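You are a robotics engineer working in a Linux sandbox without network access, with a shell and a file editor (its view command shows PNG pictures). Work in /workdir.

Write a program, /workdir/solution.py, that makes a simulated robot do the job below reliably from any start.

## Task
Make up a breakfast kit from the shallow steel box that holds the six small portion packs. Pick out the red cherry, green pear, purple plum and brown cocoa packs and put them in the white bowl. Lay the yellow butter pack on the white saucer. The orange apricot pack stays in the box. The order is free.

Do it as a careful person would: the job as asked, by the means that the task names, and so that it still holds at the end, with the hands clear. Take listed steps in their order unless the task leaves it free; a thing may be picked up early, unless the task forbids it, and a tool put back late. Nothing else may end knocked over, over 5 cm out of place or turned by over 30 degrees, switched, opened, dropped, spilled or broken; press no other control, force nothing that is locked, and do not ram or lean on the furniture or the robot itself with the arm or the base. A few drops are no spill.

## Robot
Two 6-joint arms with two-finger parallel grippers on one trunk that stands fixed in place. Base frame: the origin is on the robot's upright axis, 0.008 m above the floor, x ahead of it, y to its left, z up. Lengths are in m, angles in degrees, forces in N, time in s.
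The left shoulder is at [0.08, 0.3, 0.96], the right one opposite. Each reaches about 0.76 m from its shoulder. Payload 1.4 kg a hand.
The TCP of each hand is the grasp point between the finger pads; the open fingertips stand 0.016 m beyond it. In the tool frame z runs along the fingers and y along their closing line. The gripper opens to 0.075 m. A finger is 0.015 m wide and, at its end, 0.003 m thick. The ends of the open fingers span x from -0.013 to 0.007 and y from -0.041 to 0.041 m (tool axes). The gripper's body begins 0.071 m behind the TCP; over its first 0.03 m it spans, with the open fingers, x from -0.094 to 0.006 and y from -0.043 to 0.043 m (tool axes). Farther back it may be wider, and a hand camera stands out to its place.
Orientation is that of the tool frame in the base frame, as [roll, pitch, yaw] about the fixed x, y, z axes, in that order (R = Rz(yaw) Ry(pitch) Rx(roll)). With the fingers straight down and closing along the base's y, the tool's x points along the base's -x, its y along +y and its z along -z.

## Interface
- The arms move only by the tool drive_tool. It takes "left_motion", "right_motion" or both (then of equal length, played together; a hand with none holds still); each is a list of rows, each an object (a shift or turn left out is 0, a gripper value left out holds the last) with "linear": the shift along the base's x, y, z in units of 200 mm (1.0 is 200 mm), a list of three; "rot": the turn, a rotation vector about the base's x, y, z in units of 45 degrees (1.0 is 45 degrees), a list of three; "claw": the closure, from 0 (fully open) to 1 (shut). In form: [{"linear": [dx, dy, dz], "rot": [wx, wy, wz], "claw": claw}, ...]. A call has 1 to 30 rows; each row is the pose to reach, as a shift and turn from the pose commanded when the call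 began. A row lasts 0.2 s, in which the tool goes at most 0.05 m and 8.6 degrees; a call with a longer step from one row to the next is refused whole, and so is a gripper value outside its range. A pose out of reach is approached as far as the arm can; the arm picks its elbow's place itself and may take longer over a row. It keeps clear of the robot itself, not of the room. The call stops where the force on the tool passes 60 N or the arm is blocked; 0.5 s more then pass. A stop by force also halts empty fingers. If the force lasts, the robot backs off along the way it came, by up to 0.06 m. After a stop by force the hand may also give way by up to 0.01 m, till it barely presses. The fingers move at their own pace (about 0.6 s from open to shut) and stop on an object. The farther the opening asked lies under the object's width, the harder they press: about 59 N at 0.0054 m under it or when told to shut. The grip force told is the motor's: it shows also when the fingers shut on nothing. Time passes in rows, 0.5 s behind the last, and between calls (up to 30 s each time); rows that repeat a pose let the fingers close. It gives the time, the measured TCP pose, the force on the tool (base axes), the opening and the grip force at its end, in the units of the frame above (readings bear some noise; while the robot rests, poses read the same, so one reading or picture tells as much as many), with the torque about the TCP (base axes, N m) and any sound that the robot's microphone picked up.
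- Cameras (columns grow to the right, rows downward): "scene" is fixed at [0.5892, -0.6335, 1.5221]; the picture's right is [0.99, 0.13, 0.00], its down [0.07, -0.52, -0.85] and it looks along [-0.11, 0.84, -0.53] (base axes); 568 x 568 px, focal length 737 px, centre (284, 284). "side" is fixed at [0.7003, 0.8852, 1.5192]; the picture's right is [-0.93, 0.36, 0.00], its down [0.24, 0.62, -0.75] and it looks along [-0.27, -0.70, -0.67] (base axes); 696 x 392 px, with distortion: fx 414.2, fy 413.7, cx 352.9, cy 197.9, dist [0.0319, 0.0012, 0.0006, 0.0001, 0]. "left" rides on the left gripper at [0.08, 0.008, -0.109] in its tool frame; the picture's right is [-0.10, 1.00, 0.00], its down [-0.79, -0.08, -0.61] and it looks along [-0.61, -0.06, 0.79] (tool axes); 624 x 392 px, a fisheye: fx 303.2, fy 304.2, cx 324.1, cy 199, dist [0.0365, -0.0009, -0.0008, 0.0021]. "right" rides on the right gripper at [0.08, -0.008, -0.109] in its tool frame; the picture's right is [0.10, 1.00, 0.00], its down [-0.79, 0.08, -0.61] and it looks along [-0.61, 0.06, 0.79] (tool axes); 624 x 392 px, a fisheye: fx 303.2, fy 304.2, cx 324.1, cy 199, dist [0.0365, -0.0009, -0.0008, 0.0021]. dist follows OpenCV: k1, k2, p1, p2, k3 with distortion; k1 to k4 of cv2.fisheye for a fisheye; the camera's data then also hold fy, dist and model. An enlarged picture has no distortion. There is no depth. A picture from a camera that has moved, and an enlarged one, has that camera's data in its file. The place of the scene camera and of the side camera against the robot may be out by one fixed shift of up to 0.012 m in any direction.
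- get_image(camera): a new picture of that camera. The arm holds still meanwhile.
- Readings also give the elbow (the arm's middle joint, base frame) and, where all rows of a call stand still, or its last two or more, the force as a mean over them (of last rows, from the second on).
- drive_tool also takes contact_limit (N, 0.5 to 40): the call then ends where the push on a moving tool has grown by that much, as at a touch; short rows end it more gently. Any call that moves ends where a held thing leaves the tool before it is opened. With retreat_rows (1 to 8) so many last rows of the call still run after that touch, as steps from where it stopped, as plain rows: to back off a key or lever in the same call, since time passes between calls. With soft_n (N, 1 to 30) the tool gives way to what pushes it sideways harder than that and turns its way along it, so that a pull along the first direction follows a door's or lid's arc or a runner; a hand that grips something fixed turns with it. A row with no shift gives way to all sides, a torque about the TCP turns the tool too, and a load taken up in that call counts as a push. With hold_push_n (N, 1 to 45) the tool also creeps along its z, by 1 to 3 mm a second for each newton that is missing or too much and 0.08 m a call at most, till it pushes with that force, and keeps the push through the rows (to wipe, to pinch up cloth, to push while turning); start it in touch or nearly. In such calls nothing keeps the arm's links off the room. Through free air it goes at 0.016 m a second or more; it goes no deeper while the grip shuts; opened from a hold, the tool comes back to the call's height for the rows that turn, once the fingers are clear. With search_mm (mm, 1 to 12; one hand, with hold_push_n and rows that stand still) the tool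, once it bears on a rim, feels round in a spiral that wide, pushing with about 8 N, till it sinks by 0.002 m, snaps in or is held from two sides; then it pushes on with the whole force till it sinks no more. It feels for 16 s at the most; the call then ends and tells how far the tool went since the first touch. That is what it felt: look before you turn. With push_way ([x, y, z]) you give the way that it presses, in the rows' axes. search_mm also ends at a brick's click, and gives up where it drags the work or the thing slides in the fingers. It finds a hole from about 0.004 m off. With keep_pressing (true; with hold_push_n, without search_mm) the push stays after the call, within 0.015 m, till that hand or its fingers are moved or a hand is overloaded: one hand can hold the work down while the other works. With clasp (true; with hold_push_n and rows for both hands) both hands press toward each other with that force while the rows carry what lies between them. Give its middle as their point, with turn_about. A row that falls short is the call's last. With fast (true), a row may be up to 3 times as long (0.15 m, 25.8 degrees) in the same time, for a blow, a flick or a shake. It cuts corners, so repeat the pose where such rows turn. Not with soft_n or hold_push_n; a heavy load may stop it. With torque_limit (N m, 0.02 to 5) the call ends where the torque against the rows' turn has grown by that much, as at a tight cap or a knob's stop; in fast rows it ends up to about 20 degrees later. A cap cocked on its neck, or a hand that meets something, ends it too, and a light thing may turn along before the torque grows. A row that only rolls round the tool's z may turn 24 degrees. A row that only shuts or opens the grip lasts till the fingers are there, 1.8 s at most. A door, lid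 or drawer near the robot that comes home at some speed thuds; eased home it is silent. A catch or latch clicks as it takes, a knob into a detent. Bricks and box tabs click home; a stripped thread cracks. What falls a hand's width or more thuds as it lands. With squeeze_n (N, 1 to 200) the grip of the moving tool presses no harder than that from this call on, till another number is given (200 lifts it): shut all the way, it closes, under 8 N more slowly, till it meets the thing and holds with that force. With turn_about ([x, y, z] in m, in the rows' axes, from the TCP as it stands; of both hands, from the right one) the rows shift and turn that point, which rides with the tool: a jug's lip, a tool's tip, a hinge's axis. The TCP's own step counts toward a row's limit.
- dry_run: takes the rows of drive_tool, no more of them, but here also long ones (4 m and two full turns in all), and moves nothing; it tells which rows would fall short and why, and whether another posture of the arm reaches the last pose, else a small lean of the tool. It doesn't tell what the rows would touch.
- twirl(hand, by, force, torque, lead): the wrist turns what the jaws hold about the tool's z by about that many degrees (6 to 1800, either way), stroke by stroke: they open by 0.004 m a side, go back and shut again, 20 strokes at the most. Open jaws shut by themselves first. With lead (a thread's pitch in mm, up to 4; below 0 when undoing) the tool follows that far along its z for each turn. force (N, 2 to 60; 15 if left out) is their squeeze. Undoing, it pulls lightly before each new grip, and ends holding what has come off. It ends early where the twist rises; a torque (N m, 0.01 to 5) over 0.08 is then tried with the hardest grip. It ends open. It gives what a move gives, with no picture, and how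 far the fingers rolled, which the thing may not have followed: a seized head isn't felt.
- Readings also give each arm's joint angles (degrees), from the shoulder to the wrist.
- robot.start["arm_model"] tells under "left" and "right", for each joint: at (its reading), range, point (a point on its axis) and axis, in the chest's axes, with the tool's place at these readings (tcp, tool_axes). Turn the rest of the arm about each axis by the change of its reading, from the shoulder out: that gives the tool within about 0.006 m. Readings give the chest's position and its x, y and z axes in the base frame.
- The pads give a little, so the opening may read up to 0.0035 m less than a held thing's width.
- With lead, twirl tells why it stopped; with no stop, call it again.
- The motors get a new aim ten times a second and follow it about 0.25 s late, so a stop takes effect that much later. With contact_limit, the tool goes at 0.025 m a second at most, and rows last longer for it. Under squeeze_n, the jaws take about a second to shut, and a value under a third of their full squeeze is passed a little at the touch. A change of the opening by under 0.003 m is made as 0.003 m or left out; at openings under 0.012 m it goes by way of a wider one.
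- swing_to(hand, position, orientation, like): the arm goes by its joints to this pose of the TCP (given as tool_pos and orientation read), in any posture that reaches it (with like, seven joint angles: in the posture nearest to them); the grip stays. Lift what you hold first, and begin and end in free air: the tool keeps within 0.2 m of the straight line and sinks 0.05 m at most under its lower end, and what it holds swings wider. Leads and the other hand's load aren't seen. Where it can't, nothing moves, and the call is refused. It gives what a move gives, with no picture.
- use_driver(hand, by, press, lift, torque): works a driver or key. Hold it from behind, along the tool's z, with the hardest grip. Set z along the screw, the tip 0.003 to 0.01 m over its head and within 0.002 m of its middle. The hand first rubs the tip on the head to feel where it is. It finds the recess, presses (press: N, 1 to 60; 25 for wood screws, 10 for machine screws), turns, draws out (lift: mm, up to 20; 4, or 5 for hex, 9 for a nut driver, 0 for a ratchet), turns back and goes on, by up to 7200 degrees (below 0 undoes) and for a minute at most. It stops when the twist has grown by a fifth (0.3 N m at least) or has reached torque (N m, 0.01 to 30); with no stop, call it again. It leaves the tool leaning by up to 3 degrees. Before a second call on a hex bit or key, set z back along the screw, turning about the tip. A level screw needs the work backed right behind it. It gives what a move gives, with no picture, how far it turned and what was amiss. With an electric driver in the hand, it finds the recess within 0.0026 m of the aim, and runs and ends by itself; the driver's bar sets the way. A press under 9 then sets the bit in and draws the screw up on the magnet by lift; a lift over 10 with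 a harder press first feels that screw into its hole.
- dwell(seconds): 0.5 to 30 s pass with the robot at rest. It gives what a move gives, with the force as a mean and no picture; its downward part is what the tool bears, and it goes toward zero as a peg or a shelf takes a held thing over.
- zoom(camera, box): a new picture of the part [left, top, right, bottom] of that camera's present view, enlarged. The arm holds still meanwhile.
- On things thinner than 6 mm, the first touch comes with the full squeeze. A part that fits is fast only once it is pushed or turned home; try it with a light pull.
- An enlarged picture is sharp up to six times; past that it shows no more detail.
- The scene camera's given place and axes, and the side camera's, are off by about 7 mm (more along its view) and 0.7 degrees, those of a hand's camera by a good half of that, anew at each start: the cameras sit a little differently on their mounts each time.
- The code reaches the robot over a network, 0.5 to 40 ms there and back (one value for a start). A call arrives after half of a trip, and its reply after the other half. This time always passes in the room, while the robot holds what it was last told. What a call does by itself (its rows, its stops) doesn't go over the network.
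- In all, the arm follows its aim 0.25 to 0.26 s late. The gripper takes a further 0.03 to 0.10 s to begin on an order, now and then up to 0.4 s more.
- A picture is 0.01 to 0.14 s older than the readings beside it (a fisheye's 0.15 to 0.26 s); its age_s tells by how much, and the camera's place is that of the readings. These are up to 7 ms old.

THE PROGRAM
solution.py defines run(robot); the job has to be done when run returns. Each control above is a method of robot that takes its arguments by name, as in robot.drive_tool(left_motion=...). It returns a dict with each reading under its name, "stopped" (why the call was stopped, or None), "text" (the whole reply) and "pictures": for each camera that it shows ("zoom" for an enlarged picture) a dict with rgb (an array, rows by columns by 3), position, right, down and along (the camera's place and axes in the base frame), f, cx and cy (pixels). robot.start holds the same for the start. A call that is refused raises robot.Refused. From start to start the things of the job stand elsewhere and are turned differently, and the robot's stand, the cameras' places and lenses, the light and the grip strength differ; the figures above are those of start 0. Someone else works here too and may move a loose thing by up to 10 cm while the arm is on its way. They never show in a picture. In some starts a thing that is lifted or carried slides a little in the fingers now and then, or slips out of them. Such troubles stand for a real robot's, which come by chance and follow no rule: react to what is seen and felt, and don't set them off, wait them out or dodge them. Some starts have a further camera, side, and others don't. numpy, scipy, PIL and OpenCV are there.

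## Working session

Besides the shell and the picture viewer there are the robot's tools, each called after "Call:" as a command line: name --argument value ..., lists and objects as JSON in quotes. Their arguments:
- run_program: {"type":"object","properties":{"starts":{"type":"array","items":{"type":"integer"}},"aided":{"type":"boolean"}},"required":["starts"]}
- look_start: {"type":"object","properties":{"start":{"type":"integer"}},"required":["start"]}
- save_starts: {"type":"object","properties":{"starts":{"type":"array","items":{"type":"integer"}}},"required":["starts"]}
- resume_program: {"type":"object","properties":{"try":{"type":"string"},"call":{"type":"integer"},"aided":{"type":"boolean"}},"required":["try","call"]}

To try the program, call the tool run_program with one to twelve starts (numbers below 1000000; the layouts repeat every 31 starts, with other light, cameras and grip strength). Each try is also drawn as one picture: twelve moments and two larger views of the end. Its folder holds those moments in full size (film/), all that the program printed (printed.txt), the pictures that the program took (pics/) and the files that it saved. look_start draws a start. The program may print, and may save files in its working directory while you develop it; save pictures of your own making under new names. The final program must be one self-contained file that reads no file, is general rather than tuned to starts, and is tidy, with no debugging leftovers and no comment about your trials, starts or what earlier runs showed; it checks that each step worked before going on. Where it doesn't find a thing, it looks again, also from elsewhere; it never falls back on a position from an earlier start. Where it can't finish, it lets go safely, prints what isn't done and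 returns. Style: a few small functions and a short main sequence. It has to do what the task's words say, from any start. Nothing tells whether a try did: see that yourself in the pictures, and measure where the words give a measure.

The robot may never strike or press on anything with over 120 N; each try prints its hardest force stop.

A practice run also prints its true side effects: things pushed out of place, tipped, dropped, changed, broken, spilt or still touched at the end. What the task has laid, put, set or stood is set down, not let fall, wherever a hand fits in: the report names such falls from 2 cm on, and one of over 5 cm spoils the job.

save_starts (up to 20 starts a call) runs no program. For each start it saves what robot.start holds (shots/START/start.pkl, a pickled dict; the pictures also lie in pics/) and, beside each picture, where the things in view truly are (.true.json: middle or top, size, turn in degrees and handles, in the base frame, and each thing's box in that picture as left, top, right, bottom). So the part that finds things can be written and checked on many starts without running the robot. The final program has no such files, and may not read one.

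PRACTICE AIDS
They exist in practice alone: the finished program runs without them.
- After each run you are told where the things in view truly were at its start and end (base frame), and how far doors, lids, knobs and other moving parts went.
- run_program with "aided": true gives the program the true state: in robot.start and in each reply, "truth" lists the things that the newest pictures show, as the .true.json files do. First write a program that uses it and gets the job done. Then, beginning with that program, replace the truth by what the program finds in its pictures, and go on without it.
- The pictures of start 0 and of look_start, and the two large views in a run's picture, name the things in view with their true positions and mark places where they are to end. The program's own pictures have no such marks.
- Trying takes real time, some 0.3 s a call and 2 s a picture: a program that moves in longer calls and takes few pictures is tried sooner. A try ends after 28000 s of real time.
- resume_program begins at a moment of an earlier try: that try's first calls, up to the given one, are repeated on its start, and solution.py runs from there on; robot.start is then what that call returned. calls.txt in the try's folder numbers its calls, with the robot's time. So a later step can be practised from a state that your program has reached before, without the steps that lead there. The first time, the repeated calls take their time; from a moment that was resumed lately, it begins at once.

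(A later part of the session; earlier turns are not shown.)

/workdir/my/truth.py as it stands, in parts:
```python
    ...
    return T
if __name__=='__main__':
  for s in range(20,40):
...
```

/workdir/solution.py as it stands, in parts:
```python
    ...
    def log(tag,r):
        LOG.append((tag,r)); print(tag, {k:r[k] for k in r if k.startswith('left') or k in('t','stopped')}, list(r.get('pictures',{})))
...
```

```bash
cd /workdir/runs/003_start0; ls . pics film; cut -c1-520 printed.txt | head -70; cat calls.txt | cut -c1-200
```

```text
.:
calls.txt
film
film.png
log.pkl
pics
printed.txt
solution.py

film:
00_0s.png
01_0s.png
02_0s.png
03_6s.png
04_6s.png
05_6s.png
06_6s.png
07_6s.png
08_6s.png
09_7s.png
10_7s.png
11_7s.png

pics:
000_left.json
000_left.png
000_right.json
000_right.png
000_scene.json
000_scene.png
000_side.json
000_side.png
001_zoom.json
001_zoom.png
002_zoom.json
002_zoom.png
005_left.json
005_left.png
007_left.json
007_left.png
009_left.json
009_left.png
012_left.json
012_left.png
013_zoom.json
013_zoom.png
015_left.json
015_left.png
016_zoom.json
016_zoom.png
017_zoom.json
017_zoom.png
<class 'list'>
zoom {'stopped': None} ['zoom']
2.46 times; it has an f, cx and cy of its own
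zoom {'stopped': None} ['zoom']
2.56 times; it has an f, cx and cy of its own
go [0.4 0.3 1. ] [180.   0. 180.] {'stopped': None, 't': 1.4, 'left_tool_pos': [0.399, 0.2981, 0.995], 'left_orientation': [-179.8, -0.6, 179.7], 'left_wrist_force': [-3.7, -0.9, -4.3], 'left_moment': [0.0, -0.07, -0.03], 'left_grip_width': 0.075, 'left_gripper_force': 0.0, 'left_joint angles': [0.2, 26.1, 0.0, 69.0, 85.4, 89.8, 0.0], 'left_elbow': [0.196, 0.2989, 1.197], "left joints allow a turn about the tool's z of": [120.0, -120.0]} []
t: 1.4
left_tool_pos: [0.399, 0.2981, 0.995]
left_orientation: [-179.8, -0.6, 179.7]
left_wrist_force: [-3.7, -0.9, -4.3]
left_moment: [0.0, -0.07, -0.03]
left_grip_width: 0.075
left_gripper_force: 0.0
left_joint angles: [0.2, 26.1, 0.0, 69.0, 85.4, 89.8, 0.0]
left_elbow: [0.196, 0.2989, 1.197]
right_tool_pos: [0.3974, -0.2982, 0.8842]
right_orientation: [179.6, 0.1, -179.6]
right_wrist_force: [-0.9, 0.2, 0.5]
right_moment: [-0.02, -0.03, -0.03]
right_grip_width: 0.075
right_gripper_force: 0.0
right_joint angles: [0.1, 26.8, 0.0, 93.3, 59.8, 89.6, -0.2]
right_elbow: [0.199, -0.2999, 1.1961]
left joints allow a turn about the tool's z of: [120.0, -120.0]
chest position: [-0.0, -0.0002, 0.9601]
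chest axes: [[1.0, 0.0, 0.0], [0.0, 1.0, 0.0], [0.0, 0.0, 1.0]]
go [0.48 0.23 1.02] [180.   0. 180.] {'stopped': None, 't': 2.1, 'left_tool_pos': [0.4113, 0.2899, 1.0039], 'left_orientation': [-179.7, 0.4, -179.9], 'left_wrist_force': [-9.7, 0.0, -4.1], 'left_moment': [0.0, -0.01, 0.01], 'left_grip_width': 0.075, 'left_gripper_force': 0.1, 'left_joint angles': [1.3, 28.7, 0.0, 62.9, 87.9, 89.8, 1.5], 'left_elbow': [0.2071, 0.2971, 1.1911], 'left hand out of reach, approached as far as the arm can': 'row 1 (row 1: joint 4 at its end (1 is at the shoulder); short by 0.01 m and 0.
img {'stopped': None} ['left']
go [0.56 0.23 0.98] [180.  15. 180.] {'stopped': None, 't': 3.4, 'left_tool_pos': [0.5001, 0.254, 0.9889], 'left_orientation': [179.8, 9.6, 179.7], 'left_wrist_force': [-9.4, 1.2, -3.0], 'left_moment': [-0.04, -0.02, -0.05], 'left_grip_width': 0.075, 'left_gripper_force': 0.1, 'left_joint angles': [5.8, 45.9, 0.0, 37.1, 87.4, 91.1, 5.4], 'left_elbow': [0.269, 0.279, 1.1442], 'left hand out of reach, approached as far as the arm can': 'row 4 (row 4: joint 4 at its end (1 is at the shoulder); short by 0.01 m and 1.0 
img {'stopped': None} ['left']
go [0.565 0.23  0.92 ] [180.  20. 180.] {'stopped': None, 't': 4.7, 'left_tool_pos': [0.5661, 0.2293, 0.9246], 'left_orientation': [-179.7, 20.2, -179.9], 'left_wrist_force': [-9.7, 1.8, -1.9], 'left_moment': [0.0, 0.04, -0.07], 'left_grip_width': 0.075, 'left_gripper_force': 0.0, 'left_joint angles': [8.1, 49.1, 0.0, 47.3, 63.6, 92.5, 7.7], 'left_elbow': [0.277, 0.2688, 1.133], "left joints allow a turn about the tool's z of": [130.0, -110.0]} []
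img {'stopped': None} ['left']
go [0.565 0.23  0.92 ] [180.  20. 180.] {'stopped': None, 't': 5.7, 'left_tool_pos': [0.5659, 0.2303, 0.9161], 'left_orientation': [180.0, 19.9, -179.7], 'left_wrist_force': [-6.9, 0.9, -0.7], 'left_moment': [-0.01, 0.0, 0.03], 'left_grip_width': 0.0529, 'left_gripper_force': 0.0, 'left_joint angles': [8.1, 49.1, 0.0, 49.2, 62.0, 92.8, 7.9], 'left_elbow': [0.277, 0.2688, 1.133], "left joints allow a turn about the tool's z of": [130.0, -110.0]} []
img {'stopped': None} ['left']
zoom {'stopped': None} ['zoom']
go [0.63 0.23 0.93] [180.  35. 180.] {'stopped': None, 't': 6.9, 'left_tool_pos': [0.6275, 0.2279, 0.9334], 'left_orientation': [180.0, 34.7, -179.8], 'left_wrist_force': [-9.4, 1.1, -1.6], 'left_moment': [-0.07, 0.03, -0.02], 'left_grip_width': 0.0, 'left_gripper_force': 42.7, 'left_joint angles': [8.1, 49.7, 0.0, 48.4, 47.5, 94.7, 6.8], 'left_elbow': [0.2789, 0.2689, 1.1311], "left joints allow a turn about the tool's z of": [120.0, -110.0]} []
img {'stopped': None} ['left']
zoom {'stopped': None} ['zoom']
zoom {'stopped': None} ['zoom']
{'stopped': None, 'text': "left hand would fall short: row 1 (row 1: the arm can't take that pose from this posture; short by 0.074 m and 0.0 degrees; no clear posture reaches the last pose from here; it does with the tool turned by [0.0, -30.0, 0.0] degrees about the base axes)", 'left hand would fall short': "row 1 (row 1: the arm can't take that pose from this posture; short by 0.074 m and 0.0 degrees; no clear posture reaches the last pose from here; it does with the tool turned by [0.0, -30.0, 0.0] degrees abo
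1 0.0 s zoom
2 0.0 s zoom
3 1.4 s drive_tool
4 2.1 s drive_tool
5 2.1 s get_image
6 3.4 s drive_tool
7 3.4 s get_image
8 4.7 s drive_tool
9 4.7 s get_image
10 5.7 s drive_tool
11 5.7 s get_image
12 5.8 s zoom
13 6.9 s drive_tool
14 6.9 s get_image
15 6.9 s zoom
16 6.9 s zoom
17 6.9 s dry_run
```

```bash
cd /workdir; cat > my/mont.py <<'E'
import sys,cv2,numpy as np
def mont(files,out,cols=2,w=None):
    ims=[cv2.imread(f) if isinstance(f,str) else f[...,::-1].copy() for f in files]
    if w: ims=[cv2.resize(i,(w,int(i.shape[0]*w/i.shape[1])),interpolation=cv2.INTER_AREA if w<i.shape[1] else cv2.INTER_CUBIC) for i in ims]
    for i,f in zip(ims,files):
        if isinstance(f,str): cv2.putText(i,f.split('/')[-1][:-4],(4,14),0,.45,(0,255,255),1)
    H=max(i.shape[0] for i in ims);W=max(i.shape[1] for i in ims)
    ims=[cv2.copyMakeBorder(i,0,H-i.shape[0],0,W-i.shape[1],0) for i in ims]
    while len(ims)%cols: ims.append(ims[0]*0)
    cv2.imwrite(out,np.vstack([np.hstack(ims[k:k+cols]) for k in range(0,len(ims),cols)]))
if __name__=='__main__': mont(sys.argv[4:],sys.argv[1],int(sys.argv[2]),int(sys.argv[3]))
E
P=runs/003_start0/pics; file $P/*zoom.png; cat $P/013_zoom.json; python3 my/mont.py my/a.png 2 0 $P/00[12]_zoom.png $P/01[67]_zoom.png;  python3 my/mont.py my/b.png 2 0 $P/00[579]_left.png $P/01[25]_left.png $P/013_zoom.png
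```

```text
{"position": [0.4533, 0.2374, 0.9921], "right": [0.0862, 0.9957, 0.0332], "down": [0.5319, -0.0741, 0.8435], "along": [0.8424, -0.055, -0.536], "f": 683.3, "cx": 309.4, "cy": 336.1, "age_s": 0.219}bash: file: command not found
```

View /workdir/my/a.png

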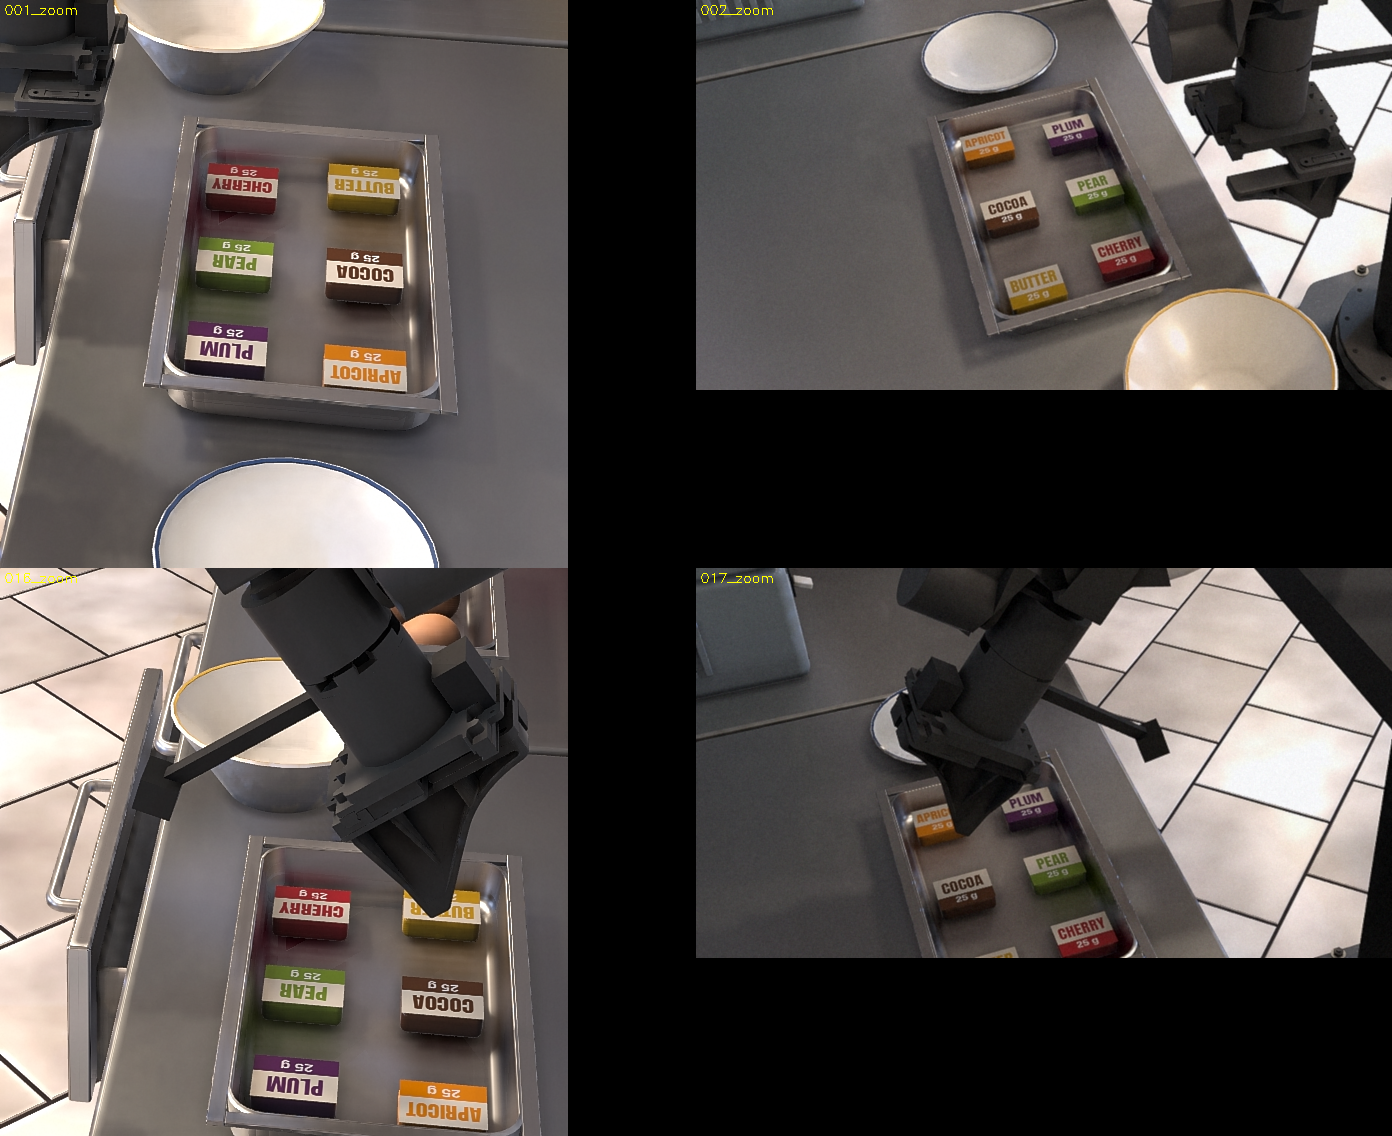

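View /workdir/my/b.png

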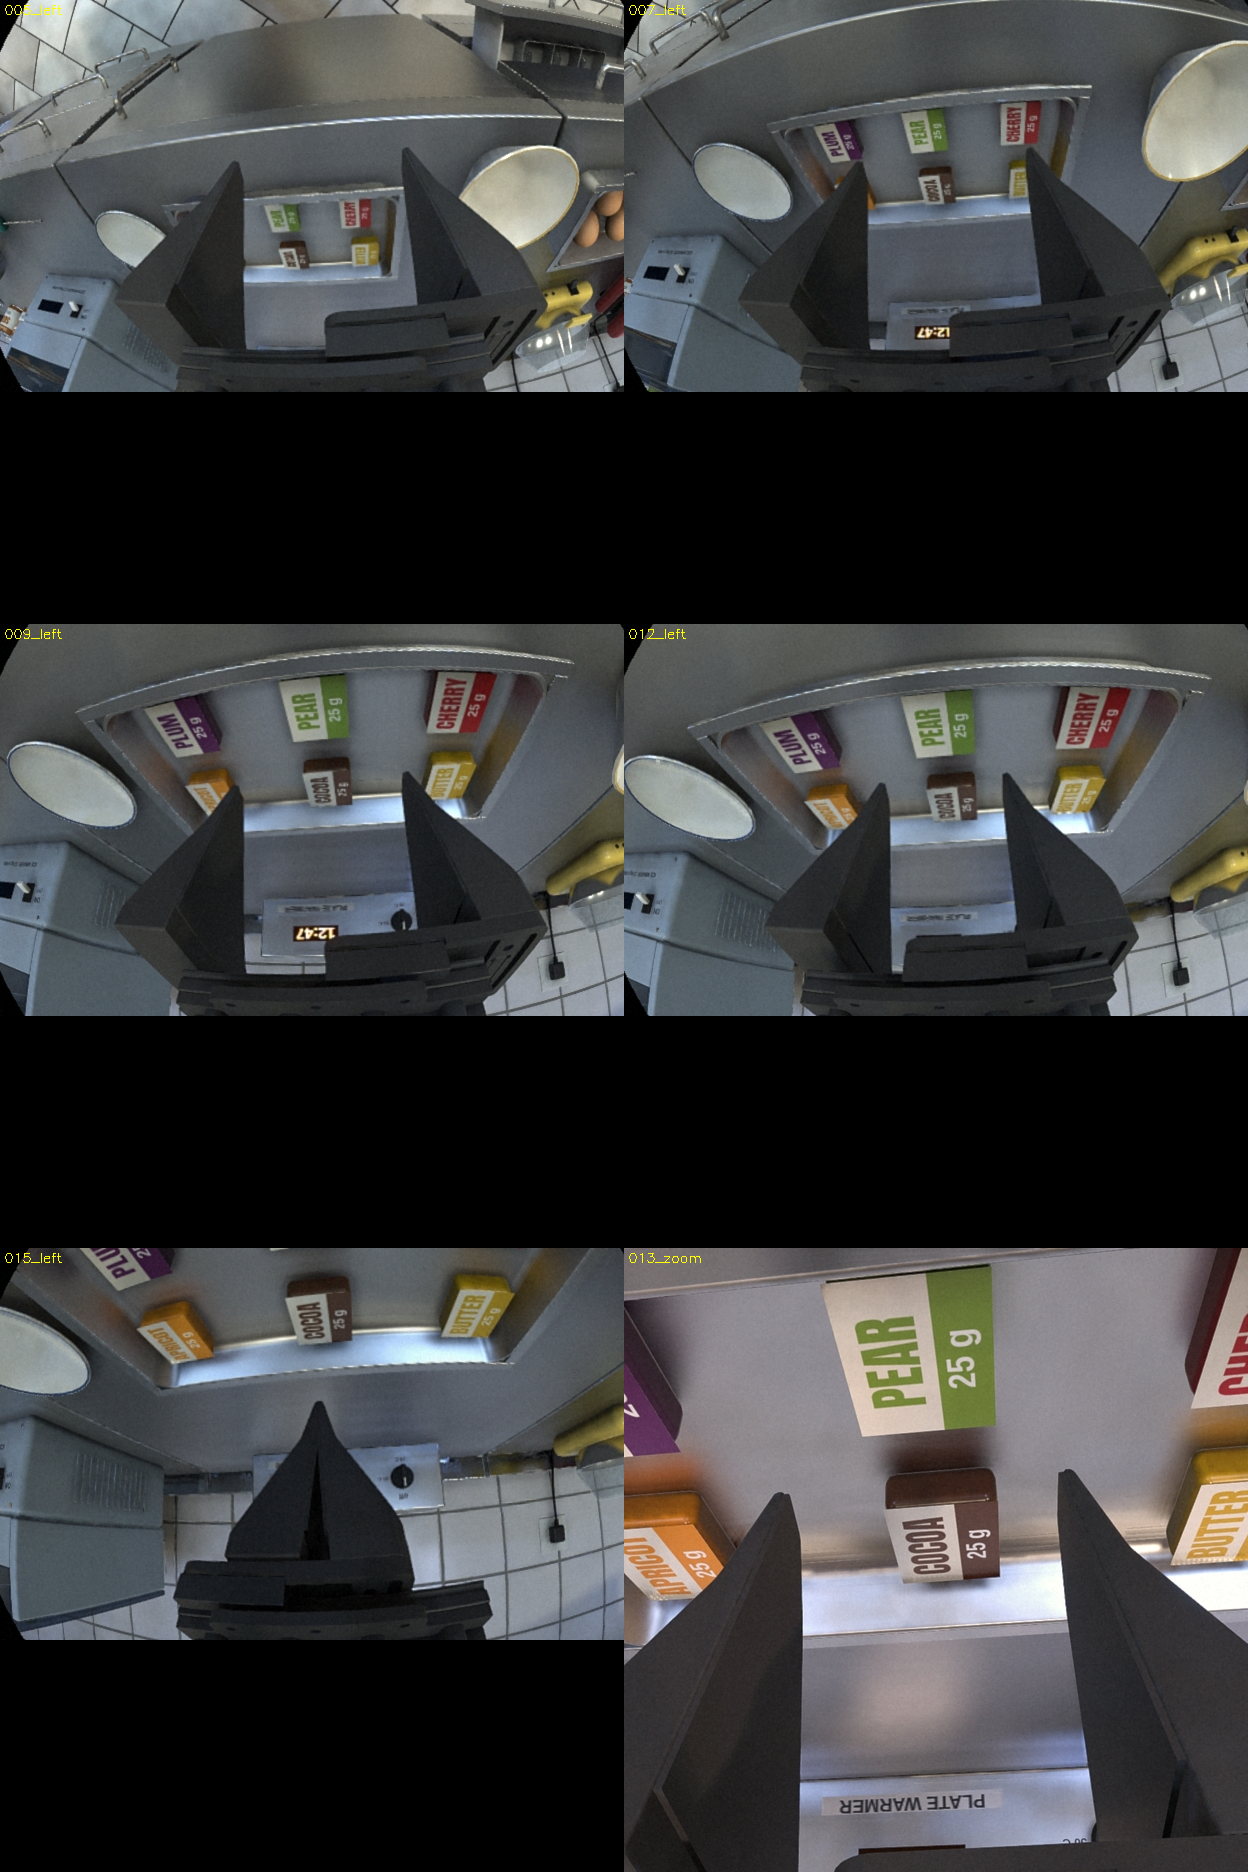

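```bash
cd /workdir; cat > my/kin.py <<'E'
import numpy as np
from scipy.spatial.transform import Rotation as Rot
def frame(R=np.eye(3),p=(0,0,0)):
    T=np.eye(4);T[:3,:3]=R;T[:3,3]=p;return T
class Kin:
    def __init__(s,start,h):
        m=start['arm_model'][h]; k=[0,1,3,4,5,6]; s.k=k
        C=np.array(start['chest axes']).T; c=np.array(start['chest position'])
        s.at=np.array(m['at'])[k]; s.rng=np.array(m['range'])[k]
        s.pt=np.array(m['point'])[k]@C.T+c; s.ax=np.array(m['axis'])[k]@C.T; s.ax/=np.linalg.norm(s.ax,axis=1)[:,None]
        s.T0=frame(Rot.from_matrix(C@np.array(m['tool_axes']).T).as_matrix(),C@m['tcp']+c)
    def fk(s,q):
        T=np.eye(4)
        for a,p,d in zip(s.ax,s.pt,np.radians(q-s.at)):
            R=Rot.from_rotvec(a*d).as_matrix(); T=T@frame(R,p-R@p)
        return T@s.T0
E
python3 -c "
import sys;sys.path.insert(0,'my')
from kin import *
import pickle
np.set_printoptions(precision=4,suppress=True)
st=pickle.load(open('shots/0/start.pkl','rb'));K=Kin(st,'left')
for tag,r in pickle.load(open('runs/003_start0/log.pkl','rb')):
    if 'left_tool_pos' in r:
        T=K.fk(np.array(r['left_joint angles'])[K.k]); R=Rot.from_euler('xyz',r['left_orientation'],degrees=True)
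        print((T[:3,3]-r['left_tool_pos'])*1000,(Rot.from_matrix(T[:3,:3])*R.inv()).as_rotvec(degrees=True), [ (k,v) for k,v in r.items() if 'reach' in k])
    elif tag=='img': print(r.keys())
for h in ('left','right'):
  K=Kin(st,h)
  # model at zero-ish configuration
  q=np.array([0,90,0,0,90,0.]);T=np.eye(4)
  for a,p,d in zip(K.ax,K.pt,np.radians(q-K.at)):
    print(T[:3,:3]@p+T[:3,3],T[:3,:3]@a)
    R=Rot.from_rotvec(a*d).as_matrix(); T=T@frame(R,p-R@p)
  print(K.fk(q))
"
```

```text
[ 0.4076 -0.0685  0.3298] [ 0.0048 -0.1064  0.1038] []
[0.0462 0.1913 0.3058] [ 0.0923 -0.1009  0.1047] [('left hand out of reach, approached as far as the arm can', 'row 1 (row 1: joint 4 at its end (1 is at the shoulder); short by 0.01 m and 0.0 degrees)')]
dict_keys(['stopped', 'text', 'taken', 'truth', 'pictures'])
[-0.1106  0.159   0.1077] [-0.0122 -0.0672 -0.0211] [('left hand out of reach, approached as far as the arm can', 'row 4 (row 4: joint 4 at its end (1 is at the shoulder); short by 0.01 m and 1.0 degrees)')]
dict_keys(['stopped', 'text', 'taken', 'truth', 'pictures'])
[-0.0553 -0.1338 -0.0981] [-0.012   0.0462 -0.003 ] []
dict_keys(['stopped', 'text', 'taken', 'truth', 'pictures'])
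[-0.0603 -0.3786 -0.1145] [-0.0399  0.0028 -0.0158] []
dict_keys(['stopped', 'text', 'taken', 'truth', 'pictures'])
[-0.0443 -0.3272 -0.4854] [ 0.0183  0.0128 -0.0329] []
dict_keys(['stopped', 'text', 'taken', 'truth', 'pictures'])
[0.06   0.2998 0.9192] [ 0.  0. -1.]
[0.08   0.2998 0.9601] [-0.0001  1.      0.    ]
[0.344  0.2998 0.9601] [-0.0001  1.     -0.    ]
[0.5891 0.2998 1.0201] [-0.0001  1.     -0.    ]
[0.663  0.2999 1.0596] [-0.0001 -0.      1.    ]
[0.6983 0.2999 1.0201] [-1.     -0.0002 -0.0001]
[[ 0.0001 -0.0002  1.      0.8293]
 [ 0.      1.      0.0002  0.2998]
 [-1.      0.      0.0001  0.976 ]
 [ 0.      0.      0.      1.    ]]
[ 0.06   -0.3002  0.9192] [0. 0. 1.]
[ 0.08   -0.3001  0.9601] [-0.0001  1.      0.    ]
[ 0.344  -0.3002  0.9601] [-0.0001  1.      0.    ]
[ 0.589  -0.3001  1.0201] [-0.0001  1.      0.    ]
[ 0.663  -0.3002  1.0595] [-0. -0. -1.]
[ 0.6983 -0.3001  1.0201] [ 1.      0.0001 -0.    ]
[[-0.     -0.0001  1.      0.8292]
 [ 0.      1.      0.0001 -0.3001]
 [-1.      0.     -0.      0.976 ]
 [ 0.      0.      0.      1.    ]]
```

```bash
cd /workdir; cat > my/base.py <<'E'
import numpy as np, pickle, time, cv2
from scipy.spatial.transform import Rotation as Rot

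def frame(R=np.eye(3), p=(0,0,0)):
    T=np.eye(4);T[:3,:3]=R;T[:3,3]=p;return T
def rot(seq,*a): return Rot.from_euler(seq,np.stack(np.broadcast_arrays(*a),-1),degrees=True).as_matrix()
R0=np.array([[0,0,1.],[0,1,0],[-1,0,0]])
def orient(az,tilt,roll=0): return rot('ZYX',az,90-tilt,roll)@R0
UPPER,FORE,WRIST=0.264,0.2523,0.074
def ik(side,R,p):
    w=p-R@np.array([0.0441,0,0.1663])-[0.06,0.3*side,0.96]
    az=np.arctan2(w[...,1],w[...,0])
    M=np.swapaxes(rot('Z',np.degrees(az)),-1,-2)@R@R0.T
    a4=np.arctan2(-M[...,2,0],M[...,0,0]); j5=np.arcsin(np.clip(M[...,1,0],-1,1)); j6=np.arctan2(-M[...,1,2],M[...,1,1])
    r=np.hypot(w[...,0],w[...,1])-0.02-WRIST*np.cos(a4); h=w[...,2]+WRIST*np.sin(a4)
    span=np.hypot(r,h)
    bend=np.arccos(np.clip((span**2-UPPER**2-FORE**2)/(2*UPPER*FORE),-1,1))
    a2=np.arctan2(-h,r)-np.arctan2(FORE*np.sin(bend),UPPER+FORE*np.cos(bend))
    return np.degrees(np.stack([az,a2,bend,a4-a2-bend-np.radians(13.76),j5,j6],-1)),span
def fk(side,q):
    az,a2,b,j4,j5,j6=q; a4=a2+b+j4+13.76
    ang=np.radians([a2,a2+b,a4]); L=np.array([UPPER,FORE,WRIST])
    w=rot('Z',az)@[0.02+L@np.cos(ang),0,-L@np.sin(ang)]+[0.06,0.3*side,0.96]
    R=rot('Z',az)@rot('YZX',a4,j5,j6)@R0
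    return frame(R,w+R@[0.0441,0,0.1663])
def proj(c,P):
    d=np.array(P)-c['position']; z=d@c['along']
    return np.stack([c['cx']+c['f']*(d@c['right'])/z,c['cy']+c['f']*(d@c['down'])/z],-1)
LOG=[]
class Arm:
    def __init__(s,robot,h):
        s.robot=robot;s.h=h;s.side=1 if h=='left' else -1; s.r=robot.start; s.cmd=s.pose()
    def pose(s): return frame(rot('xyz',*s.r[s.h+'_orientation']),s.r[s.h+'_tool_pos'])
    def play(s,Ts,claw=None,**kw):
        rows=[{'linear':list((T[:3,3]-s.cmd[:3,3])/0.2),'rot':list(Rot.from_matrix(T[:3,:3]@s.cmd[:3,:3].T).as_rotvec(degrees=True)/45)} for T in Ts]
        if claw is not None:
            for r in rows: r['claw']=claw
        s.r=s.robot.drive_tool(**{s.h+'_motion':rows},**kw); s.cmd=Ts[-1]; s.note('go')
    def note(s,tag):
        T=s.pose(); r=s.r
        print(tag,r['t'],'cmd',np.round(s.cmd[:3,3],4),'err',np.round((T[:3,3]-s.cmd[:3,3])*1000,1),np.round(Rot.from_matrix(T[:3,:3]@s.cmd[:3,:3].T).as_rotvec(degrees=True),1),'F',r[s.h+'_wrist_force'],r[s.h+'_grip_width'],r[s.h+'_gripper_force'],r['stopped'] or '',[v for k,v in r.items() if 'reach' in k] or '')
        LOG.append((tag,s.cmd,{k:v for k,v in r.items() if k!='pictures'}))
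    def go(s,p,R,hold=0,**kw):
        q0,_=ik(s.side,s.cmd[:3,:3],s.cmd[:3,3]); q1,sp=ik(s.side,R,np.array(p,float))
        assert sp<0.515,sp
        n=int(max(np.linalg.norm(p-s.cmd[:3,3])/0.03,Rot.from_matrix(R@s.cmd[:3,:3].T).magnitude()*57.3/5))+1
        s.play([fk(s.side,q0+(q1-q0)*k/n) for k in range(1,n+1)]+[frame(R,p)]*hold,**kw)
    def step(s,d,hold=0,**kw): s.go(s.cmd[:3,3]+np.array(d)/1000,s.cmd[:3,:3],hold,**kw)
    def dwell(s,t): s.r=s.robot.dwell(seconds=t); s.note('dwell')
    def pic(s,box=None,cam=None):
        cam=cam or s.h
        r=s.robot.zoom(camera=cam,box=box) if box else s.robot.get_image(camera=cam)
        LOG.append(('pic',cam,s.pose(),list(r['pictures'].values())[0],r.get('truth'),s.r[s.h+'_grip_width'],s.r[s.h+'_joint angles']))
    def view(s,cam,c,w):
        pc=s.robot.start['pictures'][cam]; u=proj(pc,c); w=w*pc['f']/np.linalg.norm(c-pc['position'])
        s.pic([int(u[0]-w),int(u[1]-w),int(u[0]+w),int(u[1]+w)],cam)
E
cat > my/e2.py <<'E'
def run(robot):
    a=Arm(robot,'left')
    T={t['name'].split()[0]:np.array(t['centre']) for t in robot.start['truth']}
    print(ik(1,a.cmd[:3,:3],a.cmd[:3,3]),robot.start['left_joint angles'])
    for cam in ('scene','side'):
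        for n,w in (('cereal',0.09),('saucer',0.09),('butter',0.06)): a.view(cam,T[n],w)
    B=[170,0,480,250]
    a.go([0.42,0.3,0.98],orient(0,10),claw=0); a.dwell(1)
    a.go([0.51,0.23,0.96],orient(0,10)); a.dwell(1); a.pic(); a.pic([100,0,540,280])
    for n,tilt in (('cherry',22),('pear',22),('plum',25),('apricot',38),('cocoa',36),('butter',36)):
        a.go(T[n]+[-0.02,0,0.05],orient(0,tilt)); a.dwell(1); a.pic([220,10,420,210])
    a.go(T['cocoa']+[-0.02,0,0.05],orient(0,36)); a.dwell(1)
    for ax in (1,0,2):
        for d in (2,2,2,2,-2,-2,-2,-2,-2,-2,4):
            v=np.zeros(3);v[ax]=d; a.step(v,hold=1)
        a.pic(B)
    a.go([0.5,0.2,0.96],orient(0,20,40)); a.pic(); a.pic([100,0,540,280])
    a.go([0.5,0.26,0.96],orient(0,20,-40)); a.pic(); a.pic([100,0,540,280])
    a.go([0.58,0.23,0.96],orient(0,40,0),claw=0); 
    for cam in ('scene','side'): a.view(cam,a.pose()[:3,3]+[-0.05,0,0.03],0.11)
    for claw in (0,0.2,0.4,0.6,0.8,0.95):
        a.step([0,0,0],hold=3,claw=claw); a.pic([200,100,440,340])
    pickle.dump(LOG,open('log.pkl','wb'))
E
cat my/base.py my/e2.py > solution.py
```

```text
(no output)
```

Call:
run_program --starts '[0]' --aided true

```text
start 0: the program crashed; ended at 0 s after 0 calls; force stops 0; side effects: none; picture: runs/004_start0/film.png
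truly, at the start (base frame, m): cherry portion middle [0.564, 0.31, 0.863], turned -180.0 degrees; cereal bowl middle [0.536, 0.474, 0.881], turned -155.0 degrees; pear portion middle [0.565, 0.23, 0.863], turned -180.0 degrees; plum portion middle [0.565, 0.15, 0.863], turned -180.0 degrees; cocoa portion middle [0.64, 0.23, 0.863], turned -180.0 degrees; butter portion middle [0.639, 0.32, 0.863], turned -180.0 degrees; saucer middle [0.608, -0.001, 0.862], turned -7.0 degrees; probe thermometer middle [0.555, -0.328, 0.863], turned -90.0 degrees; fruit pan middle [0.605, 0.23, 0.867], turned -90.0 degrees; apricot portion middle [0.64, 0.14, 0.863], turned -180.0 degrees; ice maker switch middle [0.702, -0.19, 0.932], turned to -0.0 degrees (shut 0.0, open 44.0); salad counter top drawer middle [0.664, -0.33, 0.669], slid to 0.0 (shut 0.0, open 0.46); blending pot middle [0.636, -0.6, 0.907], turned -180.0 degrees; egg middle [0.563, 0.657, 0.875], turned -175.0 degrees; plate warmer door middle [0.476, 0.232, 0.49], turned to 0.0 degrees (shut 0.0, open 100.0); egg middle [0.624, 0.647, 0.876], turned 180.0 degrees
truly, at the end (base frame, m): cherry portion middle [0.564, 0.31, 0.863], turned -180.0 degrees; cereal bowl middle [0.536, 0.474, 0.881], turned -155.0 degrees; pear portion middle [0.565, 0.23, 0.863], turned -180.0 degrees; plum portion middle [0.565, 0.15, 0.863], turned -180.0 degrees; cocoa portion middle [0.64, 0.23, 0.863], turned -180.0 degrees; butter portion middle [0.639, 0.32, 0.863], turned -180.0 degrees; saucer middle [0.608, -0.001, 0.862], turned -7.0 degrees; probe thermometer middle [0.555, -0.328, 0.863], turned -90.0 degrees; fruit pan middle [0.605, 0.23, 0.867], turned -90.0 degrees; apricot portion middle [0.64, 0.14, 0.863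], turned -180.0 degrees; ice maker switch middle [0.702, -0.19, 0.932], turned to -0.0 degrees (shut 0.0, open 44.0); salad counter top drawer middle [0.664, -0.33, 0.669], slid to 0.0 (shut 0.0, open 0.46); blending pot middle [0.636, -0.6, 0.907], turned -180.0 degrees; egg middle [0.563, 0.657, 0.875], turned -175.0 degrees; plate warmer door middle [0.476, 0.232, 0.49], turned to 0.0 degrees (shut 0.0, open 100.0); egg middle [0.624, 0.647, 0.876], turned 180.0 degrees
truly, parts that move: ice maker switch turns from 0 (shut) to 44 (open) degrees: -0 at the start, -0 to -0 on the way, -0 at the end; salad counter top drawer slides from 0 (shut) to 460 (open) mm: 0 at the start, 0 to 0 on the way, 0 at the end; plate warmer door turns from 0 (shut) to 100 (open) degrees: 0 at the start, 0 to 0 on the way, 0 at the end
Traceback (most recent call last):
  File "solution.py", line 60, in run
    print(ik(1,a.cmd[:3,:3],a.cmd[:3,3]),robot.start['left_joint angles'])
          ~~^^^^^^^^^^^^^^^^^^^^^^^^^^^^
  File "solution.py", line 19, in ik
    return np.degrees(np.stack([az,a2,bend,a4-a2-bend-np.radians(13.76),j5,j6],-1)),span
                      ~~~~~~~~^^^^^^^^^^^^^^^^^^^^^^^^^^^^^^^^^^^^^^^^^^^^^^^^^^^^
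ValueError: all input arrays must have the same shape
```

```bash
cd /workdir; python3 - <<'E'
s=open('my/base.py').read()
s=s.replace("def rot(seq,*a): return Rot.from_euler(seq,np.stack(np.broadcast_arrays(*a),-1),degrees=True).as_matrix()",
"""def rot(seq,*a):
    a=np.stack(np.broadcast_arrays(*a),-1)
    return Rot.from_euler(seq,a.reshape(-1,len(seq)),degrees=True).as_matrix().reshape(a.shape[:-1]+(3,3))""")
open('my/base.py','w').write(s)
E
cat my/base.py my/e2.py > solution.py; python3 -c "
from solution import *
import scipy; print(scipy.__version__,np.__version__,cv2.__version__)
np.set_printoptions(precision=4,suppress=True)
for tag,r in pickle.load(open('runs/003_start0/log.pkl','rb')):
    if 'left_tool_pos' in r:
        R=rot('xyz',*r['left_orientation']);p=np.array(r['left_tool_pos']);q,sp=ik(1,R,p);print(q,sp,r['left_joint angles'],np.abs(fk(1,q)-frame(R,p)).max())
for p,t in (([.544,.31,.913],22),([.545,.15,.913],25),([.62,.14,.913],38),([.62,.32,.913],36),([.51,.23,.96],10),([.42,.3,.98],10)): print(ik(1,orient(0,t),np.array(p)))
"
```

```text
1.16.1 2.3.5 4.12.0
[ -0.2322 -63.896   55.2903  85.446   -0.1993   0.0678] 0.4573905147131675 [0.2, 26.1, 0.0, 69.0, 85.4, 89.8, 0.0] 3.712308238590367e-16
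[ -1.3302 -61.201   49.0393  87.9944  -0.2899  -1.4302] 0.46976467802719246 [1.3, 28.7, 0.0, 62.9, 87.9, 89.8, 1.5] 4.440892098500626e-16
[ -5.8448 -43.8505  22.8768  87.6769   1.1224  -5.4679] 0.5060508533619531 [5.8, 45.9, 0.0, 37.1, 87.4, 91.1, 5.4] 3.3306690738754696e-16
[ -8.1127 -40.9341  33.5463  63.5781   2.53    -7.712 ] 0.49434545941466373 [8.1, 49.1, 0.0, 47.3, 63.6, 92.5, 7.7] 1.1102230246251565e-16
[ -8.0924 -40.8717  35.323   62.0853   2.8476  -7.8978] 0.4919772726386663 [8.1, 49.1, 0.0, 49.2, 62.0, 92.8, 7.9] 2.7755575615628914e-16
[ -8.0835 -40.2939  34.4837  47.6309   4.7045  -6.8256] 0.4931107512073937 [8.1, 49.7, 0.0, 48.4, 47.5, 94.7, 6.8] 4.440892098500626e-16
(array([  1.2384, -51.8318,  55.293 ,  50.7834,  -0.4639,   1.1482]), np.float64(0.4573848538403706))
(array([-18.2576, -48.0137,  49.4249,  50.9435,   7.6084, -16.6461]), np.float64(0.46904138566008635))
(array([-18.0021, -40.3228,  40.3768,  39.5723,  10.9686, -14.3632]), np.float64(0.48459692151916245))
(array([  2.3001, -46.0817,  49.9048,  36.4389,  -1.3517,   1.8612]), np.float64(0.4681338323719813))
(array([ -8.569 , -42.9843,  28.2106,  81.1231,   1.4826,  -8.4407]), np.float64(0.500741414289713))
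(array([  0.    , -70.0871,  66.4304,  69.8967,   0.    ,  -0.    ]), np.float64(0.4319939763251343))
```

Call:
run_program --starts '[0]' --aided true

```text
start 0: the program ran to its end; ended at 73 s after 89 calls; force stops 0; side effects: none; picture: runs/005_start0/film.png
truly, at the start (base frame, m): cherry portion middle [0.564, 0.31, 0.863], turned -180.0 degrees; cereal bowl middle [0.536, 0.474, 0.881], turned -155.0 degrees; pear portion middle [0.565, 0.23, 0.863], turned -180.0 degrees; plum portion middle [0.565, 0.15, 0.863], turned -180.0 degrees; cocoa portion middle [0.64, 0.23, 0.863], turned -180.0 degrees; butter portion middle [0.639, 0.32, 0.863], turned -180.0 degrees; saucer middle [0.608, -0.001, 0.862], turned -7.0 degrees; probe thermometer middle [0.555, -0.328, 0.863], turned -90.0 degrees; fruit pan middle [0.605, 0.23, 0.867], turned -90.0 degrees; apricot portion middle [0.64, 0.14, 0.863], turned -180.0 degrees; ice maker switch middle [0.702, -0.19, 0.932], turned to -0.0 degrees (shut 0.0, open 44.0); salad counter top drawer middle [0.664, -0.33, 0.669], slid to 0.0 (shut 0.0, open 0.46); blending pot middle [0.636, -0.6, 0.907], turned -180.0 degrees; egg middle [0.563, 0.657, 0.875], turned -175.0 degrees; plate warmer door middle [0.476, 0.232, 0.49], turned to 0.0 degrees (shut 0.0, open 100.0); egg middle [0.624, 0.647, 0.876], turned 180.0 degrees
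truly, at the end (base frame, m): cherry portion middle [0.579, 0.283, 0.863], turned 180.0 degrees; cereal bowl middle [0.536, 0.474, 0.881], turned -155.0 degrees; pear portion middle [0.565, 0.23, 0.863], turned -180.0 degrees; plum portion middle [0.565, 0.15, 0.863], turned -180.0 degrees; cocoa portion middle [0.64, 0.23, 0.863], turned -180.0 degrees; butter portion middle [0.639, 0.32, 0.863], turned -180.0 degrees; saucer middle [0.608, -0.001, 0.862], turned -7.0 degrees; fruit pan middle [0.605, 0.23, 0.867], turned -90.0 degrees; apricot portion middle [0.64, 0.14, 0.863], turned -180.0 degrees; probe thermometer middle [0.555, -0.328, 0.863], turned -90.0 degrees; ice maker switch middle [0.702, -0.19, 0.932], turned to -0.0 degrees (shut 0.0, open 44.0); salad counter top drawer middle [0.664, -0.33, 0.669], slid to 0.0 (shut 0.0, open 0.46); blending pot middle [0.636, -0.6, 0.907], turned -180.0 degrees; plate warmer dial middle [0.981, 0.325, 0.908], turned to 0.0 degrees (shut 0.0, open 180.0); egg middle [0.624, 0.647, 0.876], turned 180.0 degrees; egg middle [0.563, 0.657, 0.875], turned -175.0 degrees
truly, parts that move: ice maker switch turns from 0 (shut) to 44 (open) degrees: -0 at the start, -0 to -0 on the way, -0 at the end; salad counter top drawer slides from 0 (shut) to 460 (open) mm: 0 at the start, 0 to 0 on the way, 0 at the end; plate warmer door turns from 0 (shut) to 100 (open) degrees: 0 at the start, 0 to 0 on the way, 0 at the end; plate warmer dial turns from 0 (shut) to 180 (open) degrees: 0 at the start, 0 to 0 on the way, 0 at the end; probe thermometer switch turns from 0 (shut) to 44 (open) degrees: -0 at the start, -0 to -0 on the way, -0 at the end
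1.6 cmd [0.622 0.23  0.913] err [ 0.1 -0.7 -4.2] [-0.1  0.4 -0.3] F [7.7, -1.8, 0.3] 0.075 0.0  
go 42.5 cmd [0.62  0.23  0.913] err [-0.6 -0.3 -7.6] [-0.1  0.8 -0.3] F [5.8, -0.4, 0.7] 0.075 0.0  
go 43.4 cmd [0.618 0.23  0.913] err [-1.   0.2 -7.6] [-0.1  0.9 -0.3] F [6.4, -0.2, 0.6] 0.075 0.1  
go 44.3 cmd [0.616 0.23  0.913] err [-0.8 -0.1 -7.3] [ 0.   0.9 -0.3] F [6.6, -0.1, 0.2] 0.075 0.0  
go 45.2 cmd [0.62  0.23  0.913] err [-2.   0.1 -3.4] [-0.1  0.4 -0.3] F [-3.1, 0.8, -1.2] 0.075 0.0  
go 46.1 cmd [0.62  0.23  0.915] err [-1.  -0.1 -3.4] [-0.2  0.2 -0.3] F [-4.0, 0.0, -2.0] 0.075 0.1  
go 47.1 cmd [0.62  0.23  0.917] err [-0.3 -0.  -3.1] [-0.2  0.  -0.3] F [-3.6, 0.3, -1.4] 0.075 0.1  
go 48.0 cmd [0.62  0.23  0.919] err [ 0.  -0.2 -2.8] [-0.2  0.  -0.3] F [-3.2, 0.5, -0.9] 0.075 0.1  
go 48.9 cmd [0.62  0.23  0.921] err [-0.1 -0.3 -4. ] [-0.2  0.1 -0.3] F [-4.4, 0.3, -2.1] 0.075 0.1  
go 49.8 cmd [0.62  0.23  0.919] err [-0.2 -0.3 -2. ] [-0.2  0.1 -0.3] F [-0.6, 0.6, -1.1] 0.075 0.0  
go 50.7 cmd [0.62  0.23  0.917] err [0.3 0.1 0.2] [-0.2  0.  -0.2] F [1.8, -0.2, 0.1] 0.075 0.1  
go 51.6 cmd [0.62  0.23  0.915] err [-0.3  0.1  0.1] [-0.2  0.1 -0.2] F [4.7, -0.5, 2.4] 0.075 0.1  
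go 52.5 cmd [0.62  0.23  0.913] err [ 0.2 -0.4  1.3] [-0.2 -0.1 -0.3] F [3.4, -0.7, 1.7] 0.075 0.1  
go 53.4 cmd [0.62  0.23  0.911] err [-0.7 -0.4  0.8] [-0.2  0.1 -0.3] F [-1.2, 0.0, 0.0] 0.075 0.1  
go 54.4 cmd [0.62  0.23  0.909] err [-0.3 -0.2  1.8] [-0.2 -0.1 -0.2] F [2.7, -0.3, 0.8] 0.075 0.0  
go 55.3 cmd [0.62  0.23  0.913] err [-0.7 -0.  -2.4] [-0.2  0.1 -0.3] F [-2.0, 0.4, -1.6] 0.075 0.1  
go 57.6 cmd [0.5  0.2  0.96] err [ 0.7  0.8 -5.8] [-0.1  0.7  0.7] F [5.9, -0.4, 0.6] 0.075 0.2  
go 61.5 cmd [0.5  0.26 0.96] err [ 0.  -0.2 -4.5] [ 0.3  0.5 -0.6] F [3.3, -0.6, 0.3] 0.075 0.1  
go 63.9 cmd [0.58 0.23 0.96] err [-0.8  1.4  6. ] [-0.8 -0.4  0.5] F [-4.2, 2.0, 0.8] 0.075 0.0  
go 65.2 cmd [0.58 0.23 0.96] err [-0.8  1.4  5.9] [-0.8 -0.4  0.5] F [-1.7, -0.1, 0.1] 0.075 0.0  
go 66.7 cmd [0.58 0.23 0.96] err [-0.8  1.1  3.1] [-0.3 -0.1  0.3] F [-4.4, 0.6, -1.6] 0.0599 0.0  
go 68.3 cmd [0.58 0.23 0.96] err [-0.7  1.6  3.1] [-0.2 -0.1  0.5] F [-1.6, 0.7, -0.6] 0.0451 0.0  
go 69.6 cmd [0.58 0.23 0.96] err [-0.   1.1  3.5] [-0.3 -0.2  0.3] F [-1.0, 0.2, 0.0] 0.03 0.0  
go 71.1 cmd [0.58 0.23 0.96] err [-0.1  1.2  3.5] [-0.2 -0.3  0.2] F [0.4, -0.1, 1.2] 0.0151 0.1  
go 72.7 cmd [0.58 0.23 0.96] err [0.3 1.3 3.5] [-0.2 -0.4  0.3] F [2.1, 0.4, 1.3] 0.0039 0.0
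```

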